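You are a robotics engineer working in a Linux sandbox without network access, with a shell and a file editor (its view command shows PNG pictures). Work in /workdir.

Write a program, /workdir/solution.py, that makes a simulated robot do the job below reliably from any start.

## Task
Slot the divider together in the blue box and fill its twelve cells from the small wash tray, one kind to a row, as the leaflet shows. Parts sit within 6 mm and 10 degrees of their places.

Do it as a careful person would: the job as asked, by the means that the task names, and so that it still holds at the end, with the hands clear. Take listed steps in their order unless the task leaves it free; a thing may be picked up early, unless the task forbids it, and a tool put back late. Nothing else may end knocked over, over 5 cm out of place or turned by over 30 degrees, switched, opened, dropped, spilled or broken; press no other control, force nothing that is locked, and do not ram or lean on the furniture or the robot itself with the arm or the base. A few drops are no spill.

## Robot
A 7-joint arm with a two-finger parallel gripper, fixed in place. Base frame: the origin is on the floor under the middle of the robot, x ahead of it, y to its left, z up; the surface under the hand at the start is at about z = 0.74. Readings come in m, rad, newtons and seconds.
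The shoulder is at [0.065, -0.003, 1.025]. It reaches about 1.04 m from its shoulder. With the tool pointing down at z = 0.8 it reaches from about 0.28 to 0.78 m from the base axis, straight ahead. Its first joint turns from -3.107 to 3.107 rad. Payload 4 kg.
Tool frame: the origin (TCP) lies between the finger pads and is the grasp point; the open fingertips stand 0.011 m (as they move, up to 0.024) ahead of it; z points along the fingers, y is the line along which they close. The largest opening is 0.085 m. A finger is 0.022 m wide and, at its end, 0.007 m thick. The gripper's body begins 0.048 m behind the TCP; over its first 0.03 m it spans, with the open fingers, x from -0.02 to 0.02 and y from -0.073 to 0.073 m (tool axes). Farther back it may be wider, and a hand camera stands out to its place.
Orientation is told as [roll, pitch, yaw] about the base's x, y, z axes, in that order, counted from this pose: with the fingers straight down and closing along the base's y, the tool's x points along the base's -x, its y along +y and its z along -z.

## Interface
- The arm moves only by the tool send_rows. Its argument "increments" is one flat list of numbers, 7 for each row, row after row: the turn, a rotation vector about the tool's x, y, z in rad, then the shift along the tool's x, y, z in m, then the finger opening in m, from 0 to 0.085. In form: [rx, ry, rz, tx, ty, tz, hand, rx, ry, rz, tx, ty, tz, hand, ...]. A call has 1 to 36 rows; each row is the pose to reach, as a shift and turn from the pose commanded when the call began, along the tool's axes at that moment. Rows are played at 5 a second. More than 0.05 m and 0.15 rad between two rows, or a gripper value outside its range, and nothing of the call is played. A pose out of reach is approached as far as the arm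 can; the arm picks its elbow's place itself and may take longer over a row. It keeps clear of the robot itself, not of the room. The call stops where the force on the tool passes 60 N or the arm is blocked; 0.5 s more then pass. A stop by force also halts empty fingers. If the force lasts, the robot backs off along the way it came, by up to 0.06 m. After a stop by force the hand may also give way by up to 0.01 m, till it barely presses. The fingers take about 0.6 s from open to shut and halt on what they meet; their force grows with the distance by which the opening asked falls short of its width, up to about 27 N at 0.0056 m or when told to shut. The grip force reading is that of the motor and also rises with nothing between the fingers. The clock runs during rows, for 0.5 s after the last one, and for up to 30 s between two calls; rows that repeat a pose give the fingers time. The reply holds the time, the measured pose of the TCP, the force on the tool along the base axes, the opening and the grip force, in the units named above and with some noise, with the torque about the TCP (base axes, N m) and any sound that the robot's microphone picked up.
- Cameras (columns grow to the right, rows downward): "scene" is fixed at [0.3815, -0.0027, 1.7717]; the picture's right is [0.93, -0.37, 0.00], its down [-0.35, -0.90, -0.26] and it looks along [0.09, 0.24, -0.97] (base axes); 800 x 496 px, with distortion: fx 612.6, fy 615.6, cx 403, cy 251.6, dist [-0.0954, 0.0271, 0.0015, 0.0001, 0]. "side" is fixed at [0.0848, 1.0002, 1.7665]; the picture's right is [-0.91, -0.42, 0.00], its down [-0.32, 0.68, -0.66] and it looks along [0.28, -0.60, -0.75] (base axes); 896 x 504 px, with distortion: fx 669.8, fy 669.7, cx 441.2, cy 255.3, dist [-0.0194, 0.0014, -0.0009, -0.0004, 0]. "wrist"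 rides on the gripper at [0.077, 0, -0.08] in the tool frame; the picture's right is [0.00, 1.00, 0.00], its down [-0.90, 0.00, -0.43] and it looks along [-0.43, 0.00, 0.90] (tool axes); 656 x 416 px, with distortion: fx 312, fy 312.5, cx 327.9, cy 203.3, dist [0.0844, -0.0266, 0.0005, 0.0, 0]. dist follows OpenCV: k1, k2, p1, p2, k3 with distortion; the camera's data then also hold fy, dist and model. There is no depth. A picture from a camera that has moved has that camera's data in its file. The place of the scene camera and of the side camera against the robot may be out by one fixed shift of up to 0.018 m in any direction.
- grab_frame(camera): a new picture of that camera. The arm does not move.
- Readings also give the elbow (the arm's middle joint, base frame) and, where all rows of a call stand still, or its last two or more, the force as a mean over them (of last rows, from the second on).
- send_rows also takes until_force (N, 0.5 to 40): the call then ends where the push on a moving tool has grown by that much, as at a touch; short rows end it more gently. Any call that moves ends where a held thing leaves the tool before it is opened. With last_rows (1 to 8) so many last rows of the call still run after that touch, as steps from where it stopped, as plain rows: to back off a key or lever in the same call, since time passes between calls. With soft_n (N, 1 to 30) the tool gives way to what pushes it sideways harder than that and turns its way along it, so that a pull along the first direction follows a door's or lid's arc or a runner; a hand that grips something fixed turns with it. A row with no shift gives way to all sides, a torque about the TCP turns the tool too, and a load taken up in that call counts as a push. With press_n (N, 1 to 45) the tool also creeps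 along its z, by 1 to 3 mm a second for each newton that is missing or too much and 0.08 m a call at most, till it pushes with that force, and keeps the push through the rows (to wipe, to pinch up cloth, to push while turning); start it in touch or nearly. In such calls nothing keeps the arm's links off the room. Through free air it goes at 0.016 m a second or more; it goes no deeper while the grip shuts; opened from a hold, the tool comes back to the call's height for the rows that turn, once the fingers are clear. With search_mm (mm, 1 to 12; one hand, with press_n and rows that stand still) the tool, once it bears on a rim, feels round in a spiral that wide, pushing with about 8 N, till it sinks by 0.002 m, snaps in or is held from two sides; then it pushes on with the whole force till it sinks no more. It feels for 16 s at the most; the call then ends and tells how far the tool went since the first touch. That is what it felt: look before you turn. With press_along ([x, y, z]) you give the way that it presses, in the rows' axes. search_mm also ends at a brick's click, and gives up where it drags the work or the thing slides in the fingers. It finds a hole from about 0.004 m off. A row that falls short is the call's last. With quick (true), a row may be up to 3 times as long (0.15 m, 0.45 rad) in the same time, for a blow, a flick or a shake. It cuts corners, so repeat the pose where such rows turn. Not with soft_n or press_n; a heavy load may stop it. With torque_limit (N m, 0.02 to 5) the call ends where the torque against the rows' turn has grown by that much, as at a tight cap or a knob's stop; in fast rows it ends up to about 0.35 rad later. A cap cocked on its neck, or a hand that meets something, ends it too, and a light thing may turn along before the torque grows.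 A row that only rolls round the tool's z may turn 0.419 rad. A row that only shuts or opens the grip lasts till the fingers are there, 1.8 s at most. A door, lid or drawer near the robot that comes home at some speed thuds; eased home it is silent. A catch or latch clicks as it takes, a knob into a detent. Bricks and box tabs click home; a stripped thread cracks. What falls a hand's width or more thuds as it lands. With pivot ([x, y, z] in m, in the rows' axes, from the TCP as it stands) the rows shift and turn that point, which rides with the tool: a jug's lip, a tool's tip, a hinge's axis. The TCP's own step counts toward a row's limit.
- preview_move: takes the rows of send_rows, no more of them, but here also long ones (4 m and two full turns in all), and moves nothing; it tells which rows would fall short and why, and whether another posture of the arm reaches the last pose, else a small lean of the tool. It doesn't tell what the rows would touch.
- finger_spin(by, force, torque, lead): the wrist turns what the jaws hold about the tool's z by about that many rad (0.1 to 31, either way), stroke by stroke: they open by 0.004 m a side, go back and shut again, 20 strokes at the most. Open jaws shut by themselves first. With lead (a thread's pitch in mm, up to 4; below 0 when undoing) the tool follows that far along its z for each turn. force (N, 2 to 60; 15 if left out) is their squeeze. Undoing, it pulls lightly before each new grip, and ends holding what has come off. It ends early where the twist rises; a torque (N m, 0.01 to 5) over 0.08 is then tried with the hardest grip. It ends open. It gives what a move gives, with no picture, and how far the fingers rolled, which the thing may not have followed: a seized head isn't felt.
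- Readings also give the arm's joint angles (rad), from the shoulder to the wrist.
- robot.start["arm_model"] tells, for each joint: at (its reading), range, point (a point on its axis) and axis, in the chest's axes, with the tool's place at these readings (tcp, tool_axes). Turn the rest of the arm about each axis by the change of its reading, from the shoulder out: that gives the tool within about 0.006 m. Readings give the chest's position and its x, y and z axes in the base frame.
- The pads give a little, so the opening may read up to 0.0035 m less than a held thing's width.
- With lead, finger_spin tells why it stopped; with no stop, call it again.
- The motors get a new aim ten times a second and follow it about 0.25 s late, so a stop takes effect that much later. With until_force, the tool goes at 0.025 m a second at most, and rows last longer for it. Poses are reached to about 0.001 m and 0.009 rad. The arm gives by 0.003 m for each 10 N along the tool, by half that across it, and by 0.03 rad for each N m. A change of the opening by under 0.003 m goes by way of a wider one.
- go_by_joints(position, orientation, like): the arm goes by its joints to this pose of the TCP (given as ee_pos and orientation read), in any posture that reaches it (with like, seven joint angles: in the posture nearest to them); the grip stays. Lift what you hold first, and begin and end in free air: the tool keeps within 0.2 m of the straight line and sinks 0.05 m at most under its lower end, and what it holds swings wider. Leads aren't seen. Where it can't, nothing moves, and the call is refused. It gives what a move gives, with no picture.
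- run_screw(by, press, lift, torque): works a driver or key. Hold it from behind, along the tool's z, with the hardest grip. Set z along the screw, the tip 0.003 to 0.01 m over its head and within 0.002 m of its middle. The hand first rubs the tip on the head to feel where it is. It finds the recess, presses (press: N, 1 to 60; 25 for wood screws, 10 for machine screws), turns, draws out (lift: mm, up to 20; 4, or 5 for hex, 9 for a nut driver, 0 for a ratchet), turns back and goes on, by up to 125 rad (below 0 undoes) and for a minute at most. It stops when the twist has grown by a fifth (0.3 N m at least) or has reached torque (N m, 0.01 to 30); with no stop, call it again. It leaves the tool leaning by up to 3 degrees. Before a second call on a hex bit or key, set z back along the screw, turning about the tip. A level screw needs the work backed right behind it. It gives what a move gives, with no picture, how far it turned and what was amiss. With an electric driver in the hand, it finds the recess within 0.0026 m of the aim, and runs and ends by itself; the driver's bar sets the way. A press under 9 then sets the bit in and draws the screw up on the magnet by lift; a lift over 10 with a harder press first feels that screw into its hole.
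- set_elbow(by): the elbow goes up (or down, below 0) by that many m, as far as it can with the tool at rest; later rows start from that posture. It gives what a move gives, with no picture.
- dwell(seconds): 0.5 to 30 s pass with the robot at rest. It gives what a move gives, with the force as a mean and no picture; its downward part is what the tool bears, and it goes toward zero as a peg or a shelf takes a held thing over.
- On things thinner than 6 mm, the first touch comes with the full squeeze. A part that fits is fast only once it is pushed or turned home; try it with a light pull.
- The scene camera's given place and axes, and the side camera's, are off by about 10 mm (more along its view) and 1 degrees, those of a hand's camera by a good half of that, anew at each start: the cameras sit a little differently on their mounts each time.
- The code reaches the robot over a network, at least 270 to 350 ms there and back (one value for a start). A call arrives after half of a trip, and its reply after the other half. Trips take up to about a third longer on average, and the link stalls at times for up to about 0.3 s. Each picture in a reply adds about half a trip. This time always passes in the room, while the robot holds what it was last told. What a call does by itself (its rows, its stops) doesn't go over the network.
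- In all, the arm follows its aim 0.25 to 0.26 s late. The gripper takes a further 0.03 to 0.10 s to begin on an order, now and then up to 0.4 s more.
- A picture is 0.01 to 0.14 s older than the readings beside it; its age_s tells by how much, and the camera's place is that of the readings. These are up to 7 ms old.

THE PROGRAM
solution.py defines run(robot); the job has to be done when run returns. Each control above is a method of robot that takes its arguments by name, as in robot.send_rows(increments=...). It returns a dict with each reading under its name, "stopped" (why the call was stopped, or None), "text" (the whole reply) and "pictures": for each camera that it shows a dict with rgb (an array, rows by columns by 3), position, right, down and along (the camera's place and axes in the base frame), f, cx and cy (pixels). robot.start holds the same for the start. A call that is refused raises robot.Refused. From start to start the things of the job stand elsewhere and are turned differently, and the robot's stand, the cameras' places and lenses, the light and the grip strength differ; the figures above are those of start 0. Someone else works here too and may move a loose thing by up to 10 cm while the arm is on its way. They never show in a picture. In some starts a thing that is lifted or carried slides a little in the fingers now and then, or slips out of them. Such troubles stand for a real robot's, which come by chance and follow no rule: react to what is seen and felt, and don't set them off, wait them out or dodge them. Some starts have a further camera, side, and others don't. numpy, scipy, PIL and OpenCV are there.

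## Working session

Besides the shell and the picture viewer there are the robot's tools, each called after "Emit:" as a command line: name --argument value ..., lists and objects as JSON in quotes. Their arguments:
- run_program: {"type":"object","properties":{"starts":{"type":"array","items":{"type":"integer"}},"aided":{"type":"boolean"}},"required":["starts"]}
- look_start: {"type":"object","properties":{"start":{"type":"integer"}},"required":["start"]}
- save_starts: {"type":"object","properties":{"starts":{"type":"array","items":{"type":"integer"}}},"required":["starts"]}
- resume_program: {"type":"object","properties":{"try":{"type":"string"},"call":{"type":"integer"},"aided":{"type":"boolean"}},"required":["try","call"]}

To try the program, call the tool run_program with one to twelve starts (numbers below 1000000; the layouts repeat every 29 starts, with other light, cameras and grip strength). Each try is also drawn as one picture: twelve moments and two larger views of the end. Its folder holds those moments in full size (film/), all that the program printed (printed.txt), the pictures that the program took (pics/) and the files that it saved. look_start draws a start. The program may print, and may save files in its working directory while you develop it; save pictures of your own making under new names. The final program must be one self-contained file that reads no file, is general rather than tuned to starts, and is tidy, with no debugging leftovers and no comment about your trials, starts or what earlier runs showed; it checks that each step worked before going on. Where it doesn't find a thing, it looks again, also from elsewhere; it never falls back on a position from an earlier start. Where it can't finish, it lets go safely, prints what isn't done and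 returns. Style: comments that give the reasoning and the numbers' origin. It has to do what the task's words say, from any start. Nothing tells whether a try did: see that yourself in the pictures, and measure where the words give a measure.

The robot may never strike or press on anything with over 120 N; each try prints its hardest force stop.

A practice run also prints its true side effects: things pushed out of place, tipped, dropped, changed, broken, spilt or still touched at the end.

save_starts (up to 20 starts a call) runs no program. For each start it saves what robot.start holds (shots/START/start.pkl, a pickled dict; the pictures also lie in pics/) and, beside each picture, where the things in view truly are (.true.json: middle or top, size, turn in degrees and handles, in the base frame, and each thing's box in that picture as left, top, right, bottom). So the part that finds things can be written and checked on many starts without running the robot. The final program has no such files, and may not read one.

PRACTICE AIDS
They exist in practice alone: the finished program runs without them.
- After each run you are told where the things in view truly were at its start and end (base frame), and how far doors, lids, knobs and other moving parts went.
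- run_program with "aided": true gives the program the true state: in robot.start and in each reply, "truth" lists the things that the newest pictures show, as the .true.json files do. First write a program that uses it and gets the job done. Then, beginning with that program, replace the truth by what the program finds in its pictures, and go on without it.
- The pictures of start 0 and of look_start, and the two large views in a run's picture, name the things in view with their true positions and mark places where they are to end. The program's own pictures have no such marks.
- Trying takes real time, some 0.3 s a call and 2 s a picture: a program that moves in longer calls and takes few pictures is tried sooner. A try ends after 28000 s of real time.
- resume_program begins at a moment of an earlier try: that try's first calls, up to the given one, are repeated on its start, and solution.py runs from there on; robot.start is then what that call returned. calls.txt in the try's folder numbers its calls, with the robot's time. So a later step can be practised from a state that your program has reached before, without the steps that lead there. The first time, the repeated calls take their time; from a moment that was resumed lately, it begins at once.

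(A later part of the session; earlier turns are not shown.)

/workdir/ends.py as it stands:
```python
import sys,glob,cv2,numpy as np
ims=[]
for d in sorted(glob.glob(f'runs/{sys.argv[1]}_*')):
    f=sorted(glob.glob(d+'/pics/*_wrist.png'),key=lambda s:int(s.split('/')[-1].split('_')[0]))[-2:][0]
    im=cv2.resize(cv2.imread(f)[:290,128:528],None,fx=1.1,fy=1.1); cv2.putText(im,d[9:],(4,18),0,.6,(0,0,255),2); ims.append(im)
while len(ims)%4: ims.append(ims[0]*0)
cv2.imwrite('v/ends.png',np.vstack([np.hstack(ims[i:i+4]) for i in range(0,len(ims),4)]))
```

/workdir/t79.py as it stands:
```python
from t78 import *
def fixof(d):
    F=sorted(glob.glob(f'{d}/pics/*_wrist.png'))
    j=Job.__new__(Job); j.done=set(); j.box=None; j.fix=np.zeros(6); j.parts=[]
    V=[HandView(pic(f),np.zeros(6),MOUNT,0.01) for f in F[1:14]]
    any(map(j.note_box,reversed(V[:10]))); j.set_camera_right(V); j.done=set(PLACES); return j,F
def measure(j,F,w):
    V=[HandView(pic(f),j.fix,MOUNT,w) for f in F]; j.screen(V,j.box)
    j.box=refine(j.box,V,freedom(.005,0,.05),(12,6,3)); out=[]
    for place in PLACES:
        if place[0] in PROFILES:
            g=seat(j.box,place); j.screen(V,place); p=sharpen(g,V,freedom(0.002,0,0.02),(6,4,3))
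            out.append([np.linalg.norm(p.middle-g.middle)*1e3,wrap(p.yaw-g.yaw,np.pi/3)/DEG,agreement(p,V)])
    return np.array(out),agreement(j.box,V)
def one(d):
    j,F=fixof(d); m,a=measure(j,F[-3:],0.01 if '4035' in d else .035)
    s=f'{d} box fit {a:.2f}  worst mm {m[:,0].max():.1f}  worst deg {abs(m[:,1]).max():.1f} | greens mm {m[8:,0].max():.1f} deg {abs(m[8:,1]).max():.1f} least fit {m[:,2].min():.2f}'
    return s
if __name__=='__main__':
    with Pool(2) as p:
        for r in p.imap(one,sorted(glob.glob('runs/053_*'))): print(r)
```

```bash
cd /workdir; python ends.py 056; sed -i 's/runs\/0[0-9][0-9]_\*/runs\/056_*/' t79.py; ./py t79.py; md5sum solution.py runs/056_start6058/solution.py
```

```text
runs/056_start6030 box fit 0.92  worst mm 4.6  worst deg 2.6 | greens mm 2.2 deg 2.6 least fit 0.69
runs/056_start6031 box fit 0.97  worst mm 1.9  worst deg 2.0 | greens mm 0.8 deg 2.0 least fit 0.69
runs/056_start6032 box fit 0.97  worst mm 1.6  worst deg 3.2 | greens mm 1.0 deg 0.5 least fit 0.70
runs/056_start6033 box fit 0.99  worst mm 2.2  worst deg 2.2 | greens mm 2.2 deg 1.2 least fit 0.64
runs/056_start6034 box fit 0.97  worst mm 1.9  worst deg 4.6 | greens mm 1.6 deg 1.5 least fit 0.72
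runs/056_start6035 box fit 0.97  worst mm 3.2  worst deg 1.1 | greens mm 2.1 deg 1.1 least fit 0.68
runs/056_start6036 box fit 0.90  worst mm 2.6  worst deg 1.7 | greens mm 1.6 deg 1.7 least fit 0.65
runs/056_start6037 box fit 0.97  worst mm 2.6  worst deg 1.4 | greens mm 2.1 deg 1.3 least fit 0.69
runs/056_start6038 box fit 0.99  worst mm 2.6  worst deg 1.7 | greens mm 1.6 deg 1.5 least fit 0.65
runs/056_start6039 box fit 0.98  worst mm 2.3  worst deg 1.7 | greens mm 1.2 deg 1.7 least fit 0.68
runs/056_start6058 box fit 0.98  worst mm 3.2  worst deg 2.8 | greens mm 1.0 deg 0.8 least fit 0.71
c442811acd73a64bfc98d9dd2b2f41dd  solution.py
c442811acd73a64bfc98d9dd2b2f41dd  runs/056_start6058/solution.py
```

View /workdir/v/ends.png

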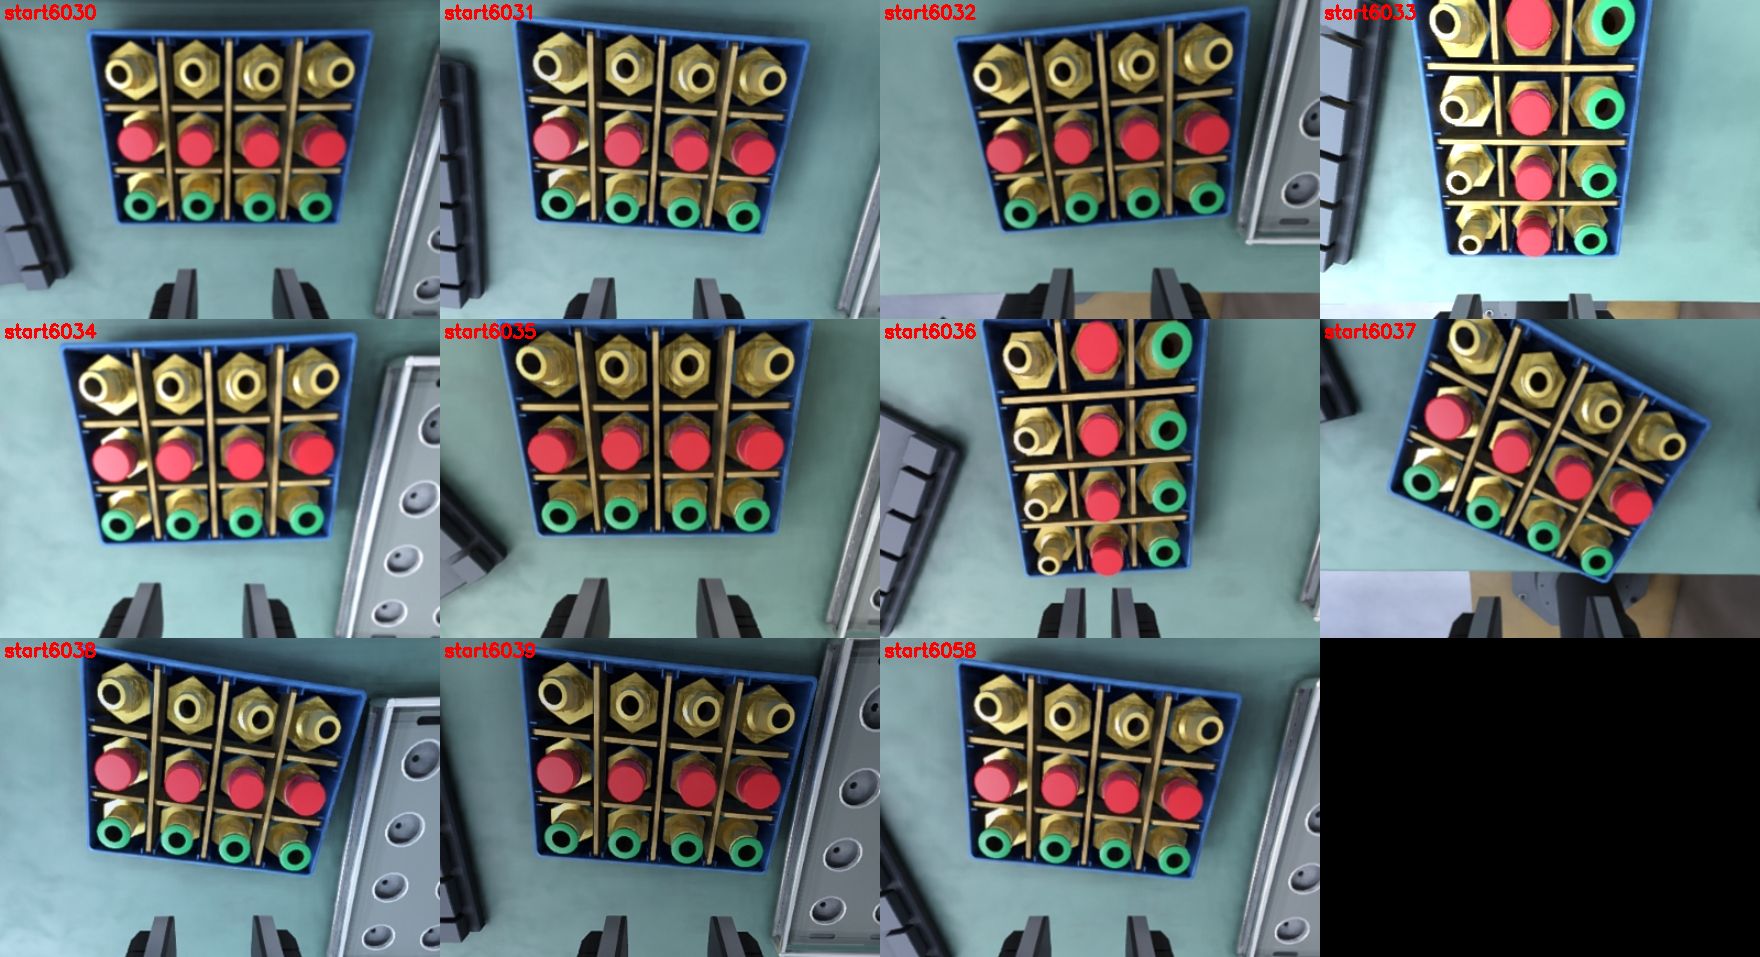

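Emit:
run_program --starts '[6040,6041,6042,6043,6044,6045,6046,6047,6048]'

```text
start 6040: the program ran to its end; ended at 902 s after 438 calls; force stops 0; side effects: none; picture: runs/057_start6040/film.png
truly, at the start (base frame, m): blue divider box middle [0.556, 0.373, 0.763], turned -44.0 degrees; long divider strip middle [0.342, 0.559, 0.771], turned -38.0 degrees; long divider strip middle [0.319, 0.529, 0.771], turned -38.0 degrees; short divider strip middle [0.295, 0.499, 0.771], turned -38.0 degrees; short divider strip middle [0.272, 0.469, 0.771], turned -38.0 degrees; short divider strip middle [0.248, 0.439, 0.771], turned -38.0 degrees; brass hose tail middle [0.718, 0.092, 0.77], turned -162.0 degrees; brass hose tail middle [0.375, 0.26, 0.77], turned -179.0 degrees; brass hose tail middle [0.554, 0.061, 0.77], turned -7.0 degrees; brass hose tail middle [0.837, 0.217, 0.77], turned 96.0 degrees; red capped nipple middle [0.446, 0.164, 0.769], turned -137.0 degrees; red capped nipple middle [0.79, 0.104, 0.769], turned -142.0 degrees; red capped nipple middle [0.473, 0.463, 0.769], turned 140.0 degrees; red capped nipple middle [0.796, 0.273, 0.769], turned -113.0 degrees; green collared coupling middle [0.464, 0.243, 0.754], turned 54.0 degrees; green collared coupling middle [0.647, 0.014, 0.768], turned -18.0 degrees
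truly, at the end (base frame, m): blue divider box middle [0.556, 0.372, 0.763], turned -44.0 degrees; long divider strip middle [0.57, 0.387, 0.765], turned 136.0 degrees; long divider strip middle [0.541, 0.357, 0.765], turned 136.0 degrees; short divider strip middle [0.524, 0.401, 0.765], turned -134.0 degrees; short divider strip middle [0.586, 0.344, 0.765], turned -134.0 degrees; short divider strip middle [0.555, 0.372, 0.765], turned -134.0 degrees; brass hose tail middle [0.629, 0.358, 0.776], turned -164.0 degrees; brass hose tail middle [0.601, 0.387, 0.776], turned 133.0 degrees; brass hose tail middle [0.569, 0.416, 0.776], turned 17.0 degrees; brass hose tail middle [0.539, 0.446, 0.776], turned 136.0 degrees; red capped nipple middle [0.54, 0.386, 0.775], turned -104.0 degrees; red capped nipple middle [0.512, 0.415, 0.775], turned -165.0 degrees; red capped nipple middle [0.571, 0.357, 0.775], turned 77.0 degrees; red capped nipple middle [0.602, 0.328, 0.775], turned -165.0 degrees; green collared coupling middle [0.572, 0.297, 0.774], turned -165.0 degrees; green collared coupling middle [0.482, 0.385, 0.774], turned -104.0 degrees
The divider and all twelve fittings were seen in their places.

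start 6041: the program ran to its end; ended at 791 s after 402 calls; force stops 0; side effects: none; picture: runs/057_start6041/film.png
truly, at the start (base frame, m): blue divider box middle [0.509, 0.128, 0.763], turned 178.0 degrees; long divider strip middle [0.519, 0.342, 0.771], turned -102.0 degrees; long divider strip middle [0.482, 0.35, 0.771], turned -102.0 degrees; short divider strip middle [0.445, 0.358, 0.771], turned -102.0 degrees; short divider strip middle [0.408, 0.366, 0.771], turned -102.0 degrees; short divider strip middle [0.37, 0.374, 0.771], turned -102.0 degrees; brass hose tail middle [0.448, -0.281, 0.77], turned -55.0 degrees; brass hose tail middle [0.468, -0.017, 0.77], turned -157.0 degrees; brass hose tail middle [0.677, -0.241, 0.77], turned 131.0 degrees; brass hose tail middle [0.364, 0.146, 0.77], turned 174.0 degrees; red capped nipple middle [0.407, 0.004, 0.769], turned 95.0 degrees; red capped nipple middle [0.581, -0.244, 0.769], turned 0.0 degrees; red capped nipple middle [0.382, 0.226, 0.769], turned -85.0 degrees; red capped nipple middle [0.56, -0.184, 0.775], turned 102.0 degrees; green collared coupling middle [0.336, 0.006, 0.768], turned 112.0 degrees; green collared coupling middle [0.349, -0.277, 0.768], turned 13.0 degrees
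truly, at the end (base frame, m): blue divider box middle [0.509, 0.128, 0.763], turned 178.0 degrees; long divider strip middle [0.509, 0.149, 0.765], turned 178.0 degrees; long divider strip middle [0.508, 0.107, 0.765], turned 178.0 degrees; short divider strip middle [0.551, 0.127, 0.765], turned -92.0 degrees; short divider strip middle [0.508, 0.128, 0.765], turned -92.0 degrees; short divider strip middle [0.466, 0.129, 0.765], turned -92.0 degrees; brass hose tail middle [0.446, 0.173, 0.776], turned 178.0 degrees; brass hose tail middle [0.531, 0.17, 0.776], turned -62.0 degrees; brass hose tail middle [0.572, 0.17, 0.776], turned 179.0 degrees; brass hose tail middle [0.488, 0.17, 0.776], turned -124.0 degrees; red capped nipple middle [0.529, 0.128, 0.775], turned 118.0 degrees; red capped nipple middle [0.445, 0.129, 0.775], turned -3.0 degrees; red capped nipple middle [0.487, 0.129, 0.775], turned -124.0 degrees; red capped nipple middle [0.572, 0.128, 0.775], turned 119.0 degrees; green collared coupling middle [0.446, 0.089, 0.774], turned 178.0 degrees; green collared coupling middle [0.529, 0.084, 0.774], turned -2.0 degrees
The divider and all twelve fittings were seen in their places.

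start 6042: the program ran to its end; ended at 839 s after 433 calls; force stops 0; side effects: none; picture: runs/057_start6042/film.png
truly, at the start (base frame, m): blue divider box middle [0.512, 0.429, 0.763], turned -45.0 degrees; long divider strip middle [0.401, 0.579, 0.771], turned -67.0 degrees; long divider strip middle [0.366, 0.565, 0.771], turned -67.0 degrees; short divider strip middle [0.331, 0.55, 0.771], turned -67.0 degrees; short divider strip middle [0.296, 0.535, 0.771], turned -67.0 degrees; short divider strip middle [0.26, 0.521, 0.771], turned -67.0 degrees; brass hose tail middle [0.697, 0.231, 0.776], turned 161.0 degrees; brass hose tail middle [0.884, 0.211, 0.77], turned 118.0 degrees; brass hose tail middle [0.404, 0.273, 0.77], turned 105.0 degrees; brass hose tail middle [0.758, 0.085, 0.77], turned -9.0 degrees; red capped nipple middle [0.809, 0.327, 0.769], turned -54.0 degrees; red capped nipple middle [0.898, 0.278, 0.769], turned -114.0 degrees; red capped nipple middle [0.455, 0.319, 0.769], turned 122.0 degrees; red capped nipple middle [0.774, 0.231, 0.775], turned 147.0 degrees; green collared coupling middle [0.593, 0.308, 0.768], turned 34.0 degrees; green collared coupling middle [0.593, 0.064, 0.768], turned -40.0 degrees
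truly, at the end (base frame, m): blue divider box middle [0.51, 0.429, 0.763], turned -46.0 degrees; long divider strip middle [0.525, 0.444, 0.765], turned 134.0 degrees; long divider strip middle [0.495, 0.414, 0.765], turned 134.0 degrees; short divider strip middle [0.539, 0.399, 0.765], turned -136.0 degrees; short divider strip middle [0.48, 0.459, 0.765], turned -136.0 degrees; short divider strip middle [0.51, 0.429, 0.765], turned -136.0 degrees; brass hose tail middle [0.524, 0.474, 0.776], turned -166.0 degrees; brass hose tail middle [0.584, 0.414, 0.776], turned -165.0 degrees; brass hose tail middle [0.556, 0.444, 0.776], turned 134.0 degrees; brass hose tail middle [0.497, 0.503, 0.776], turned 14.0 degrees; red capped nipple middle [0.524, 0.413, 0.775], turned 15.0 degrees; red capped nipple middle [0.465, 0.473, 0.775], turned -165.0 degrees; red capped nipple middle [0.493, 0.444, 0.775], turned 134.0 degrees; red capped nipple middle [0.555, 0.384, 0.775], turned 134.0 degrees; green collared coupling middle [0.524, 0.353, 0.774], turned 135.0 degrees; green collared coupling middle [0.495, 0.384, 0.774], turned 15.0 degrees
The divider and all twelve fittings were seen in their places.

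start 6043: the program ran to its end; ended at 850 s after 445 calls; force stops 0; side effects: none; picture: runs/057_start6043/film.png
truly, at the start (base frame, m): blue divider box middle [0.382, 0.438, 0.763], turned -43.0 degrees; long divider strip middle [0.177, 0.643, 0.771], turned -18.0 degrees; long divider strip middle [0.165, 0.607, 0.771], turned -18.0 degrees; short divider strip middle [0.153, 0.571, 0.771], turned -18.0 degrees; short divider strip middle [0.141, 0.535, 0.771], turned -18.0 degrees; short divider strip middle [0.129, 0.499, 0.771], turned -18.0 degrees; brass hose tail middle [0.185, 0.339, 0.77], turned 103.0 degrees; brass hose tail middle [0.331, 0.173, 0.77], turned 79.0 degrees; brass hose tail middle [0.369, 0.303, 0.77], turned -32.0 degrees; brass hose tail middle [0.258, 0.406, 0.77], turned -87.0 degrees; red capped nipple middle [0.297, 0.352, 0.769], turned 25.0 degrees; red capped nipple middle [0.552, 0.077, 0.769], turned -31.0 degrees; red capped nipple middle [0.667, 0.332, 0.769], turned 15.0 degrees; red capped nipple middle [0.579, 0.136, 0.769], turned -52.0 degrees; green collared coupling middle [0.679, 0.214, 0.768], turned -76.0 degrees; green collared coupling middle [0.318, 0.275, 0.768], turned 60.0 degrees
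truly, at the end (base frame, m): blue divider box middle [0.382, 0.437, 0.763], turned -43.0 degrees; long divider strip middle [0.396, 0.452, 0.765], turned -43.0 degrees; long divider strip middle [0.367, 0.422, 0.765], turned -43.0 degrees; short divider strip middle [0.351, 0.466, 0.765], turned -133.0 degrees; short divider strip middle [0.381, 0.438, 0.765], turned -133.0 degrees; short divider strip middle [0.412, 0.408, 0.765], turned -133.0 degrees; brass hose tail middle [0.428, 0.453, 0.776], turned 76.0 degrees; brass hose tail middle [0.395, 0.483, 0.776], turned 77.0 degrees; brass hose tail middle [0.364, 0.512, 0.776], turned -44.0 degrees; brass hose tail middle [0.456, 0.423, 0.776], turned -103.0 degrees; red capped nipple middle [0.396, 0.423, 0.775], turned 15.0 degrees; red capped nipple middle [0.365, 0.453, 0.775], turned -164.0 degrees; red capped nipple middle [0.427, 0.393, 0.775], turned -43.0 degrees; red capped nipple middle [0.332, 0.48, 0.775], turned -163.0 degrees; green collared coupling middle [0.307, 0.45, 0.774], turned -103.0 degrees; green collared coupling middle [0.368, 0.394, 0.774], turned 76.0 degrees
The divider and all twelve fittings were seen in their places.

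start 6044: the program ran to its end; ended at 823 s after 416 calls; force stops 0; side effects: none; picture: runs/057_start6044/film.png
truly, at the start (base frame, m): blue divider box middle [0.566, 0.414, 0.763], turned -40.0 degrees; long divider strip middle [0.369, 0.555, 0.771], turned -68.0 degrees; long divider strip middle [0.334, 0.541, 0.771], turned -68.0 degrees; short divider strip middle [0.298, 0.527, 0.771], turned -68.0 degrees; short divider strip middle [0.263, 0.513, 0.771], turned -68.0 degrees; short divider strip middle [0.228, 0.498, 0.771], turned -68.0 degrees; brass hose tail middle [0.438, 0.355, 0.77], turned 124.0 degrees; brass hose tail middle [0.758, 0.07, 0.77], turned -153.0 degrees; brass hose tail middle [0.607, 0.071, 0.77], turned -53.0 degrees; brass hose tail middle [0.573, 0.113, 0.77], turned 40.0 degrees; red capped nipple middle [0.784, 0.347, 0.769], turned 35.0 degrees; red capped nipple middle [0.832, 0.131, 0.769], turned -37.0 degrees; red capped nipple middle [0.528, 0.295, 0.769], turned -148.0 degrees; red capped nipple middle [0.869, 0.192, 0.769], turned -124.0 degrees; green collared coupling middle [0.697, 0.154, 0.774], turned -176.0 degrees; green collared coupling middle [0.697, 0.307, 0.774], turned 160.0 degrees
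truly, at the end (base frame, m): blue divider box middle [0.565, 0.413, 0.763], turned -41.0 degrees; long divider strip middle [0.578, 0.429, 0.765], turned 139.0 degrees; long divider strip middle [0.55, 0.397, 0.765], turned 139.0 degrees; short divider strip middle [0.596, 0.386, 0.765], turned -131.0 degrees; short divider strip middle [0.564, 0.413, 0.765], turned -131.0 degrees; short divider strip middle [0.532, 0.44, 0.765], turned -131.0 degrees; brass hose tail middle [0.576, 0.457, 0.776], turned 139.0 degrees; brass hose tail middle [0.543, 0.486, 0.776], turned 19.0 degrees; brass hose tail middle [0.639, 0.404, 0.776], turned -41.0 degrees; brass hose tail middle [0.607, 0.431, 0.776], turned 79.0 degrees; red capped nipple middle [0.549, 0.426, 0.775], turned 79.0 degrees; red capped nipple middle [0.517, 0.454, 0.775], turned -42.0 degrees; red capped nipple middle [0.579, 0.398, 0.775], turned -160.0 degrees; red capped nipple middle [0.612, 0.372, 0.775], turned -160.0 degrees; green collared coupling middle [0.553, 0.367, 0.774], turned -161.0 degrees; green collared coupling middle [0.584, 0.341, 0.774], turned 139.0 degrees
The divider and all twelve fittings were seen in their places.

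start 6045: the program ran to its end; ended at 850 s after 421 calls; force stops 0; side effects: none; picture: runs/057_start6045/film.png
truly, at the start (base frame, m): blue divider box middle [0.594, 0.431, 0.763], turned -46.0 degrees; long divider strip middle [0.408, 0.582, 0.771], turned -58.0 degrees; long divider strip middle [0.375, 0.562, 0.771], turned -58.0 degrees; short divider strip middle [0.343, 0.542, 0.771], turned -58.0 degrees; short divider strip middle [0.311, 0.522, 0.771], turned -58.0 degrees; short divider strip middle [0.279, 0.502, 0.771], turned -58.0 degrees; brass hose tail middle [0.542, 0.323, 0.77], turned 132.0 degrees; brass hose tail middle [0.507, 0.361, 0.77], turned -38.0 degrees; brass hose tail middle [0.694, 0.153, 0.776], turned 169.0 degrees; brass hose tail middle [0.426, 0.364, 0.77], turned -82.0 degrees; red capped nipple middle [0.798, 0.121, 0.769], turned -34.0 degrees; red capped nipple middle [0.906, 0.343, 0.769], turned 1.0 degrees; red capped nipple middle [0.529, 0.252, 0.769], turned -10.0 degrees; red capped nipple middle [0.735, 0.068, 0.769], turned 79.0 degrees; green collared coupling middle [0.482, 0.291, 0.768], turned -12.0 degrees; green collared coupling middle [0.637, 0.098, 0.768], turned -91.0 degrees
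truly, at the end (base frame, m): blue divider box middle [0.592, 0.433, 0.763], turned -45.0 degrees; long divider strip middle [0.607, 0.448, 0.765], turned 135.0 degrees; long divider strip middle [0.577, 0.418, 0.765], turned 135.0 degrees; short divider strip middle [0.622, 0.403, 0.765], turned -135.0 degrees; short divider strip middle [0.592, 0.433, 0.765], turned -135.0 degrees; short divider strip middle [0.563, 0.463, 0.765], turned -135.0 degrees; brass hose tail middle [0.666, 0.419, 0.776], turned 134.0 degrees; brass hose tail middle [0.606, 0.477, 0.776], turned -46.0 degrees; brass hose tail middle [0.578, 0.508, 0.776], turned -106.0 degrees; brass hose tail middle [0.635, 0.448, 0.776], turned -105.0 degrees; red capped nipple middle [0.609, 0.417, 0.775], turned -46.0 degrees; red capped nipple middle [0.636, 0.39, 0.775], turned 75.0 degrees; red capped nipple middle [0.576, 0.449, 0.775], turned 14.0 degrees; red capped nipple middle [0.547, 0.481, 0.775], turned -105.0 degrees; green collared coupling middle [0.547, 0.419, 0.774], turned 15.0 degrees; green collared coupling middle [0.517, 0.449, 0.774], turned -45.0 degrees
The divider and all twelve fittings were seen in their places.

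start 6046: the program ran to its end; ended at 892 s after 467 calls; force stops 0; side effects: none; picture: runs/057_start6046/film.png
truly, at the start (base frame, m): blue divider box middle [0.548, 0.353, 0.763], turned -41.0 degrees; long divider strip middle [0.369, 0.509, 0.771], turned -47.0 degrees; long divider strip middle [0.341, 0.483, 0.771], turned -47.0 degrees; short divider strip middle [0.313, 0.457, 0.771], turned -47.0 degrees; short divider strip middle [0.285, 0.432, 0.771], turned -47.0 degrees; short divider strip middle [0.257, 0.406, 0.771], turned -47.0 degrees; brass hose tail middle [0.407, 0.293, 0.77], turned -93.0 degrees; brass hose tail middle [0.525, 0.155, 0.77], turned 94.0 degrees; brass hose tail middle [0.908, 0.137, 0.77], turned 23.0 degrees; brass hose tail middle [0.437, 0.178, 0.77], turned 113.0 degrees; red capped nipple middle [0.734, -0.008, 0.769], turned 90.0 degrees; red capped nipple middle [0.508, 0.233, 0.769], turned 95.0 degrees; red capped nipple middle [0.659, 0.198, 0.775], turned 146.0 degrees; red capped nipple middle [0.469, 0.12, 0.769], turned 40.0 degrees; green collared coupling middle [0.598, 0.233, 0.768], turned -42.0 degrees; green collared coupling middle [0.553, 0.047, 0.768], turned -100.0 degrees
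truly, at the end (base frame, m): blue divider box middle [0.545, 0.351, 0.763], turned -41.0 degrees; long divider strip middle [0.559, 0.367, 0.765], turned 139.0 degrees; long divider strip middle [0.531, 0.335, 0.765], turned 139.0 degrees; short divider strip middle [0.577, 0.324, 0.765], turned -131.0 degrees; short divider strip middle [0.545, 0.351, 0.765], turned -131.0 degrees; short divider strip middle [0.513, 0.379, 0.765], turned -131.0 degrees; brass hose tail middle [0.557, 0.397, 0.776], turned -100.0 degrees; brass hose tail middle [0.589, 0.369, 0.776], turned 79.0 degrees; brass hose tail middle [0.524, 0.423, 0.776], turned 19.0 degrees; brass hose tail middle [0.619, 0.343, 0.776], turned 139.0 degrees; red capped nipple middle [0.498, 0.39, 0.775], turned 79.0 degrees; red capped nipple middle [0.561, 0.337, 0.775], turned 80.0 degrees; red capped nipple middle [0.59, 0.309, 0.775], turned 138.0 degrees; red capped nipple middle [0.53, 0.366, 0.775], turned 80.0 degrees; green collared coupling middle [0.47, 0.36, 0.774], turned 19.0 degrees; green collared coupling middle [0.502, 0.333, 0.774], turned -41.0 degrees
The divider and all twelve fittings were seen in their places.

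start 6047: the program ran to its end; ended at 843 s after 433 calls; force stops 0; side effects: none; picture: runs/057_start6047/film.png
truly, at the start (base frame, m): blue divider box middle [0.454, 0.352, 0.763], turned 30.0 degrees; long divider strip middle [0.301, 0.501, 0.771], turned -48.0 degrees; long divider strip middle [0.273, 0.475, 0.771], turned -48.0 degrees; short divider strip middle [0.245, 0.45, 0.771], turned -48.0 degrees; short divider strip middle [0.217, 0.424, 0.771], turned -48.0 degrees; short divider strip middle [0.189, 0.398, 0.771], turned -48.0 degrees; brass hose tail middle [0.356, 0.196, 0.77], turned -156.0 degrees; brass hose tail middle [0.608, -0.05, 0.77], turned -80.0 degrees; brass hose tail middle [0.665, 0.122, 0.776], turned 141.0 degrees; brass hose tail middle [0.433, 0.117, 0.77], turned -95.0 degrees; red capped nipple middle [0.843, 0.155, 0.769], turned 36.0 degrees; red capped nipple middle [0.506, 0.201, 0.769], turned -136.0 degrees; red capped nipple middle [0.341, 0.268, 0.769], turned -40.0 degrees; red capped nipple middle [0.74, 0.064, 0.769], turned 167.0 degrees; green collared coupling middle [0.627, 0.083, 0.774], turned -176.0 degrees; green collared coupling middle [0.495, 0.053, 0.768], turned -101.0 degrees
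truly, at the end (base frame, m): blue divider box middle [0.454, 0.352, 0.763], turned 30.0 degrees; long divider strip middle [0.444, 0.37, 0.765], turned -150.0 degrees; long divider strip middle [0.465, 0.334, 0.765], turned -150.0 degrees; short divider strip middle [0.491, 0.374, 0.765], turned -60.0 degrees; short divider strip middle [0.454, 0.351, 0.765], turned -60.0 degrees; short divider strip middle [0.417, 0.331, 0.765], turned -60.0 degrees; brass hose tail middle [0.415, 0.379, 0.776], turned -89.0 degrees; brass hose tail middle [0.377, 0.359, 0.776], turned 150.0 degrees; brass hose tail middle [0.487, 0.42, 0.776], turned 149.0 degrees; brass hose tail middle [0.45, 0.399, 0.776], turned -90.0 degrees; red capped nipple middle [0.509, 0.385, 0.775], turned -149.0 degrees; red capped nipple middle [0.472, 0.362, 0.775], turned -151.0 degrees; red capped nipple middle [0.436, 0.34, 0.775], turned -30.0 degrees; red capped nipple middle [0.4, 0.319, 0.775], turned 30.0 degrees; green collared coupling middle [0.495, 0.327, 0.774], turned -151.0 degrees; green collared coupling middle [0.421, 0.285, 0.774], turned -31.0 degrees
The divider and all twelve fittings were seen in their places.

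start 6048: the program ran to its end; ended at 1023 s after 530 calls; force stops 0; side effects: none; picture: runs/057_start6048/film.png
truly, at the start (base frame, m): blue divider box middle [0.488, 0.473, 0.763], turned 138.0 degrees; long divider strip middle [0.368, 0.627, 0.771], turned -63.0 degrees; long divider strip middle [0.335, 0.609, 0.771], turned -63.0 degrees; short divider strip middle [0.301, 0.592, 0.771], turned -63.0 degrees; short divider strip middle [0.267, 0.574, 0.771], turned -63.0 degrees; short divider strip middle [0.233, 0.557, 0.771], turned -63.0 degrees; brass hose tail middle [0.819, 0.234, 0.77], turned 73.0 degrees; brass hose tail middle [0.512, 0.307, 0.77], turned -16.0 degrees; brass hose tail middle [0.7, 0.228, 0.776], turned 141.0 degrees; brass hose tail middle [0.347, 0.431, 0.77], turned 112.0 degrees; red capped nipple middle [0.877, 0.306, 0.769], turned -72.0 degrees; red capped nipple middle [0.75, 0.164, 0.769], turned -151.0 degrees; red capped nipple middle [0.549, 0.347, 0.769], turned 53.0 degrees; red capped nipple middle [0.73, 0.101, 0.769], turned -48.0 degrees; green collared coupling middle [0.525, 0.136, 0.768], turned -26.0 degrees; green collared coupling middle [0.662, 0.062, 0.768], turned -96.0 degrees
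truly, at the end (base frame, m): blue divider box middle [0.487, 0.473, 0.763], turned 138.0 degrees; long divider strip middle [0.501, 0.489, 0.765], turned -42.0 degrees; long divider strip middle [0.473, 0.458, 0.765], turned 138.0 degrees; short divider strip middle [0.518, 0.445, 0.765], turned -132.0 degrees; short divider strip middle [0.455, 0.501, 0.765], turned -132.0 degrees; short divider strip middle [0.487, 0.473, 0.765], turned -132.0 degrees; brass hose tail middle [0.469, 0.546, 0.776], turned 143.0 degrees; brass hose tail middle [0.499, 0.518, 0.776], turned 17.0 degrees; brass hose tail middle [0.531, 0.489, 0.776], turned -161.0 degrees; brass hose tail middle [0.562, 0.461, 0.776], turned 78.0 degrees; red capped nipple middle [0.441, 0.515, 0.775], turned 13.0 degrees; red capped nipple middle [0.501, 0.461, 0.775], turned 19.0 degrees; red capped nipple middle [0.472, 0.486, 0.775], turned 79.0 degrees; red capped nipple middle [0.533, 0.432, 0.775], turned 136.0 degrees; green collared coupling middle [0.445, 0.456, 0.774], turned 17.0 degrees; green collared coupling middle [0.413, 0.483, 0.774], turned -161.0 degrees
a hose tail slipped from the fingers; looking again
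the fingers missed a green coupling; looking again
a green coupling slipped from the fingers; looking again
The divider and all twelve fittings were seen in their places.
```

```bash
cd /workdir && md5sum solution.py && python ends.py 057; sed -i 's/runs\/0[0-9][0-9]_\*/runs\/057_*/' t79.py; ./py t79.py
```

```text
c442811acd73a64bfc98d9dd2b2f41dd  solution.py
runs/057_start6040 box fit 0.97  worst mm 2.7  worst deg 3.0 | greens mm 1.7 deg 2.8 least fit 0.74
runs/057_start6041 box fit 0.98  worst mm 2.0  worst deg 2.1 | greens mm 2.0 deg 0.5 least fit 0.72
runs/057_start6042 box fit 0.96  worst mm 2.0  worst deg 0.9 | greens mm 2.0 deg 0.5 least fit 0.67
runs/057_start6043 box fit 0.97  worst mm 3.4  worst deg 2.1 | greens mm 2.1 deg 1.8 least fit 0.68
runs/057_start6044 box fit 0.97  worst mm 2.4  worst deg 1.7 | greens mm 1.6 deg 0.8 least fit 0.73
runs/057_start6045 box fit 0.97  worst mm 3.0  worst deg 1.9 | greens mm 1.3 deg 0.9 least fit 0.71
runs/057_start6046 box fit 0.98  worst mm 2.8  worst deg 2.4 | greens mm 1.8 deg 2.4 least fit 0.66
runs/057_start6047 box fit 0.97  worst mm 1.7  worst deg 1.9 | greens mm 1.7 deg 1.1 least fit 0.71
runs/057_start6048 box fit 0.97  worst mm 3.1  worst deg 5.0 | greens mm 1.3 deg 2.2 least fit 0.72
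```

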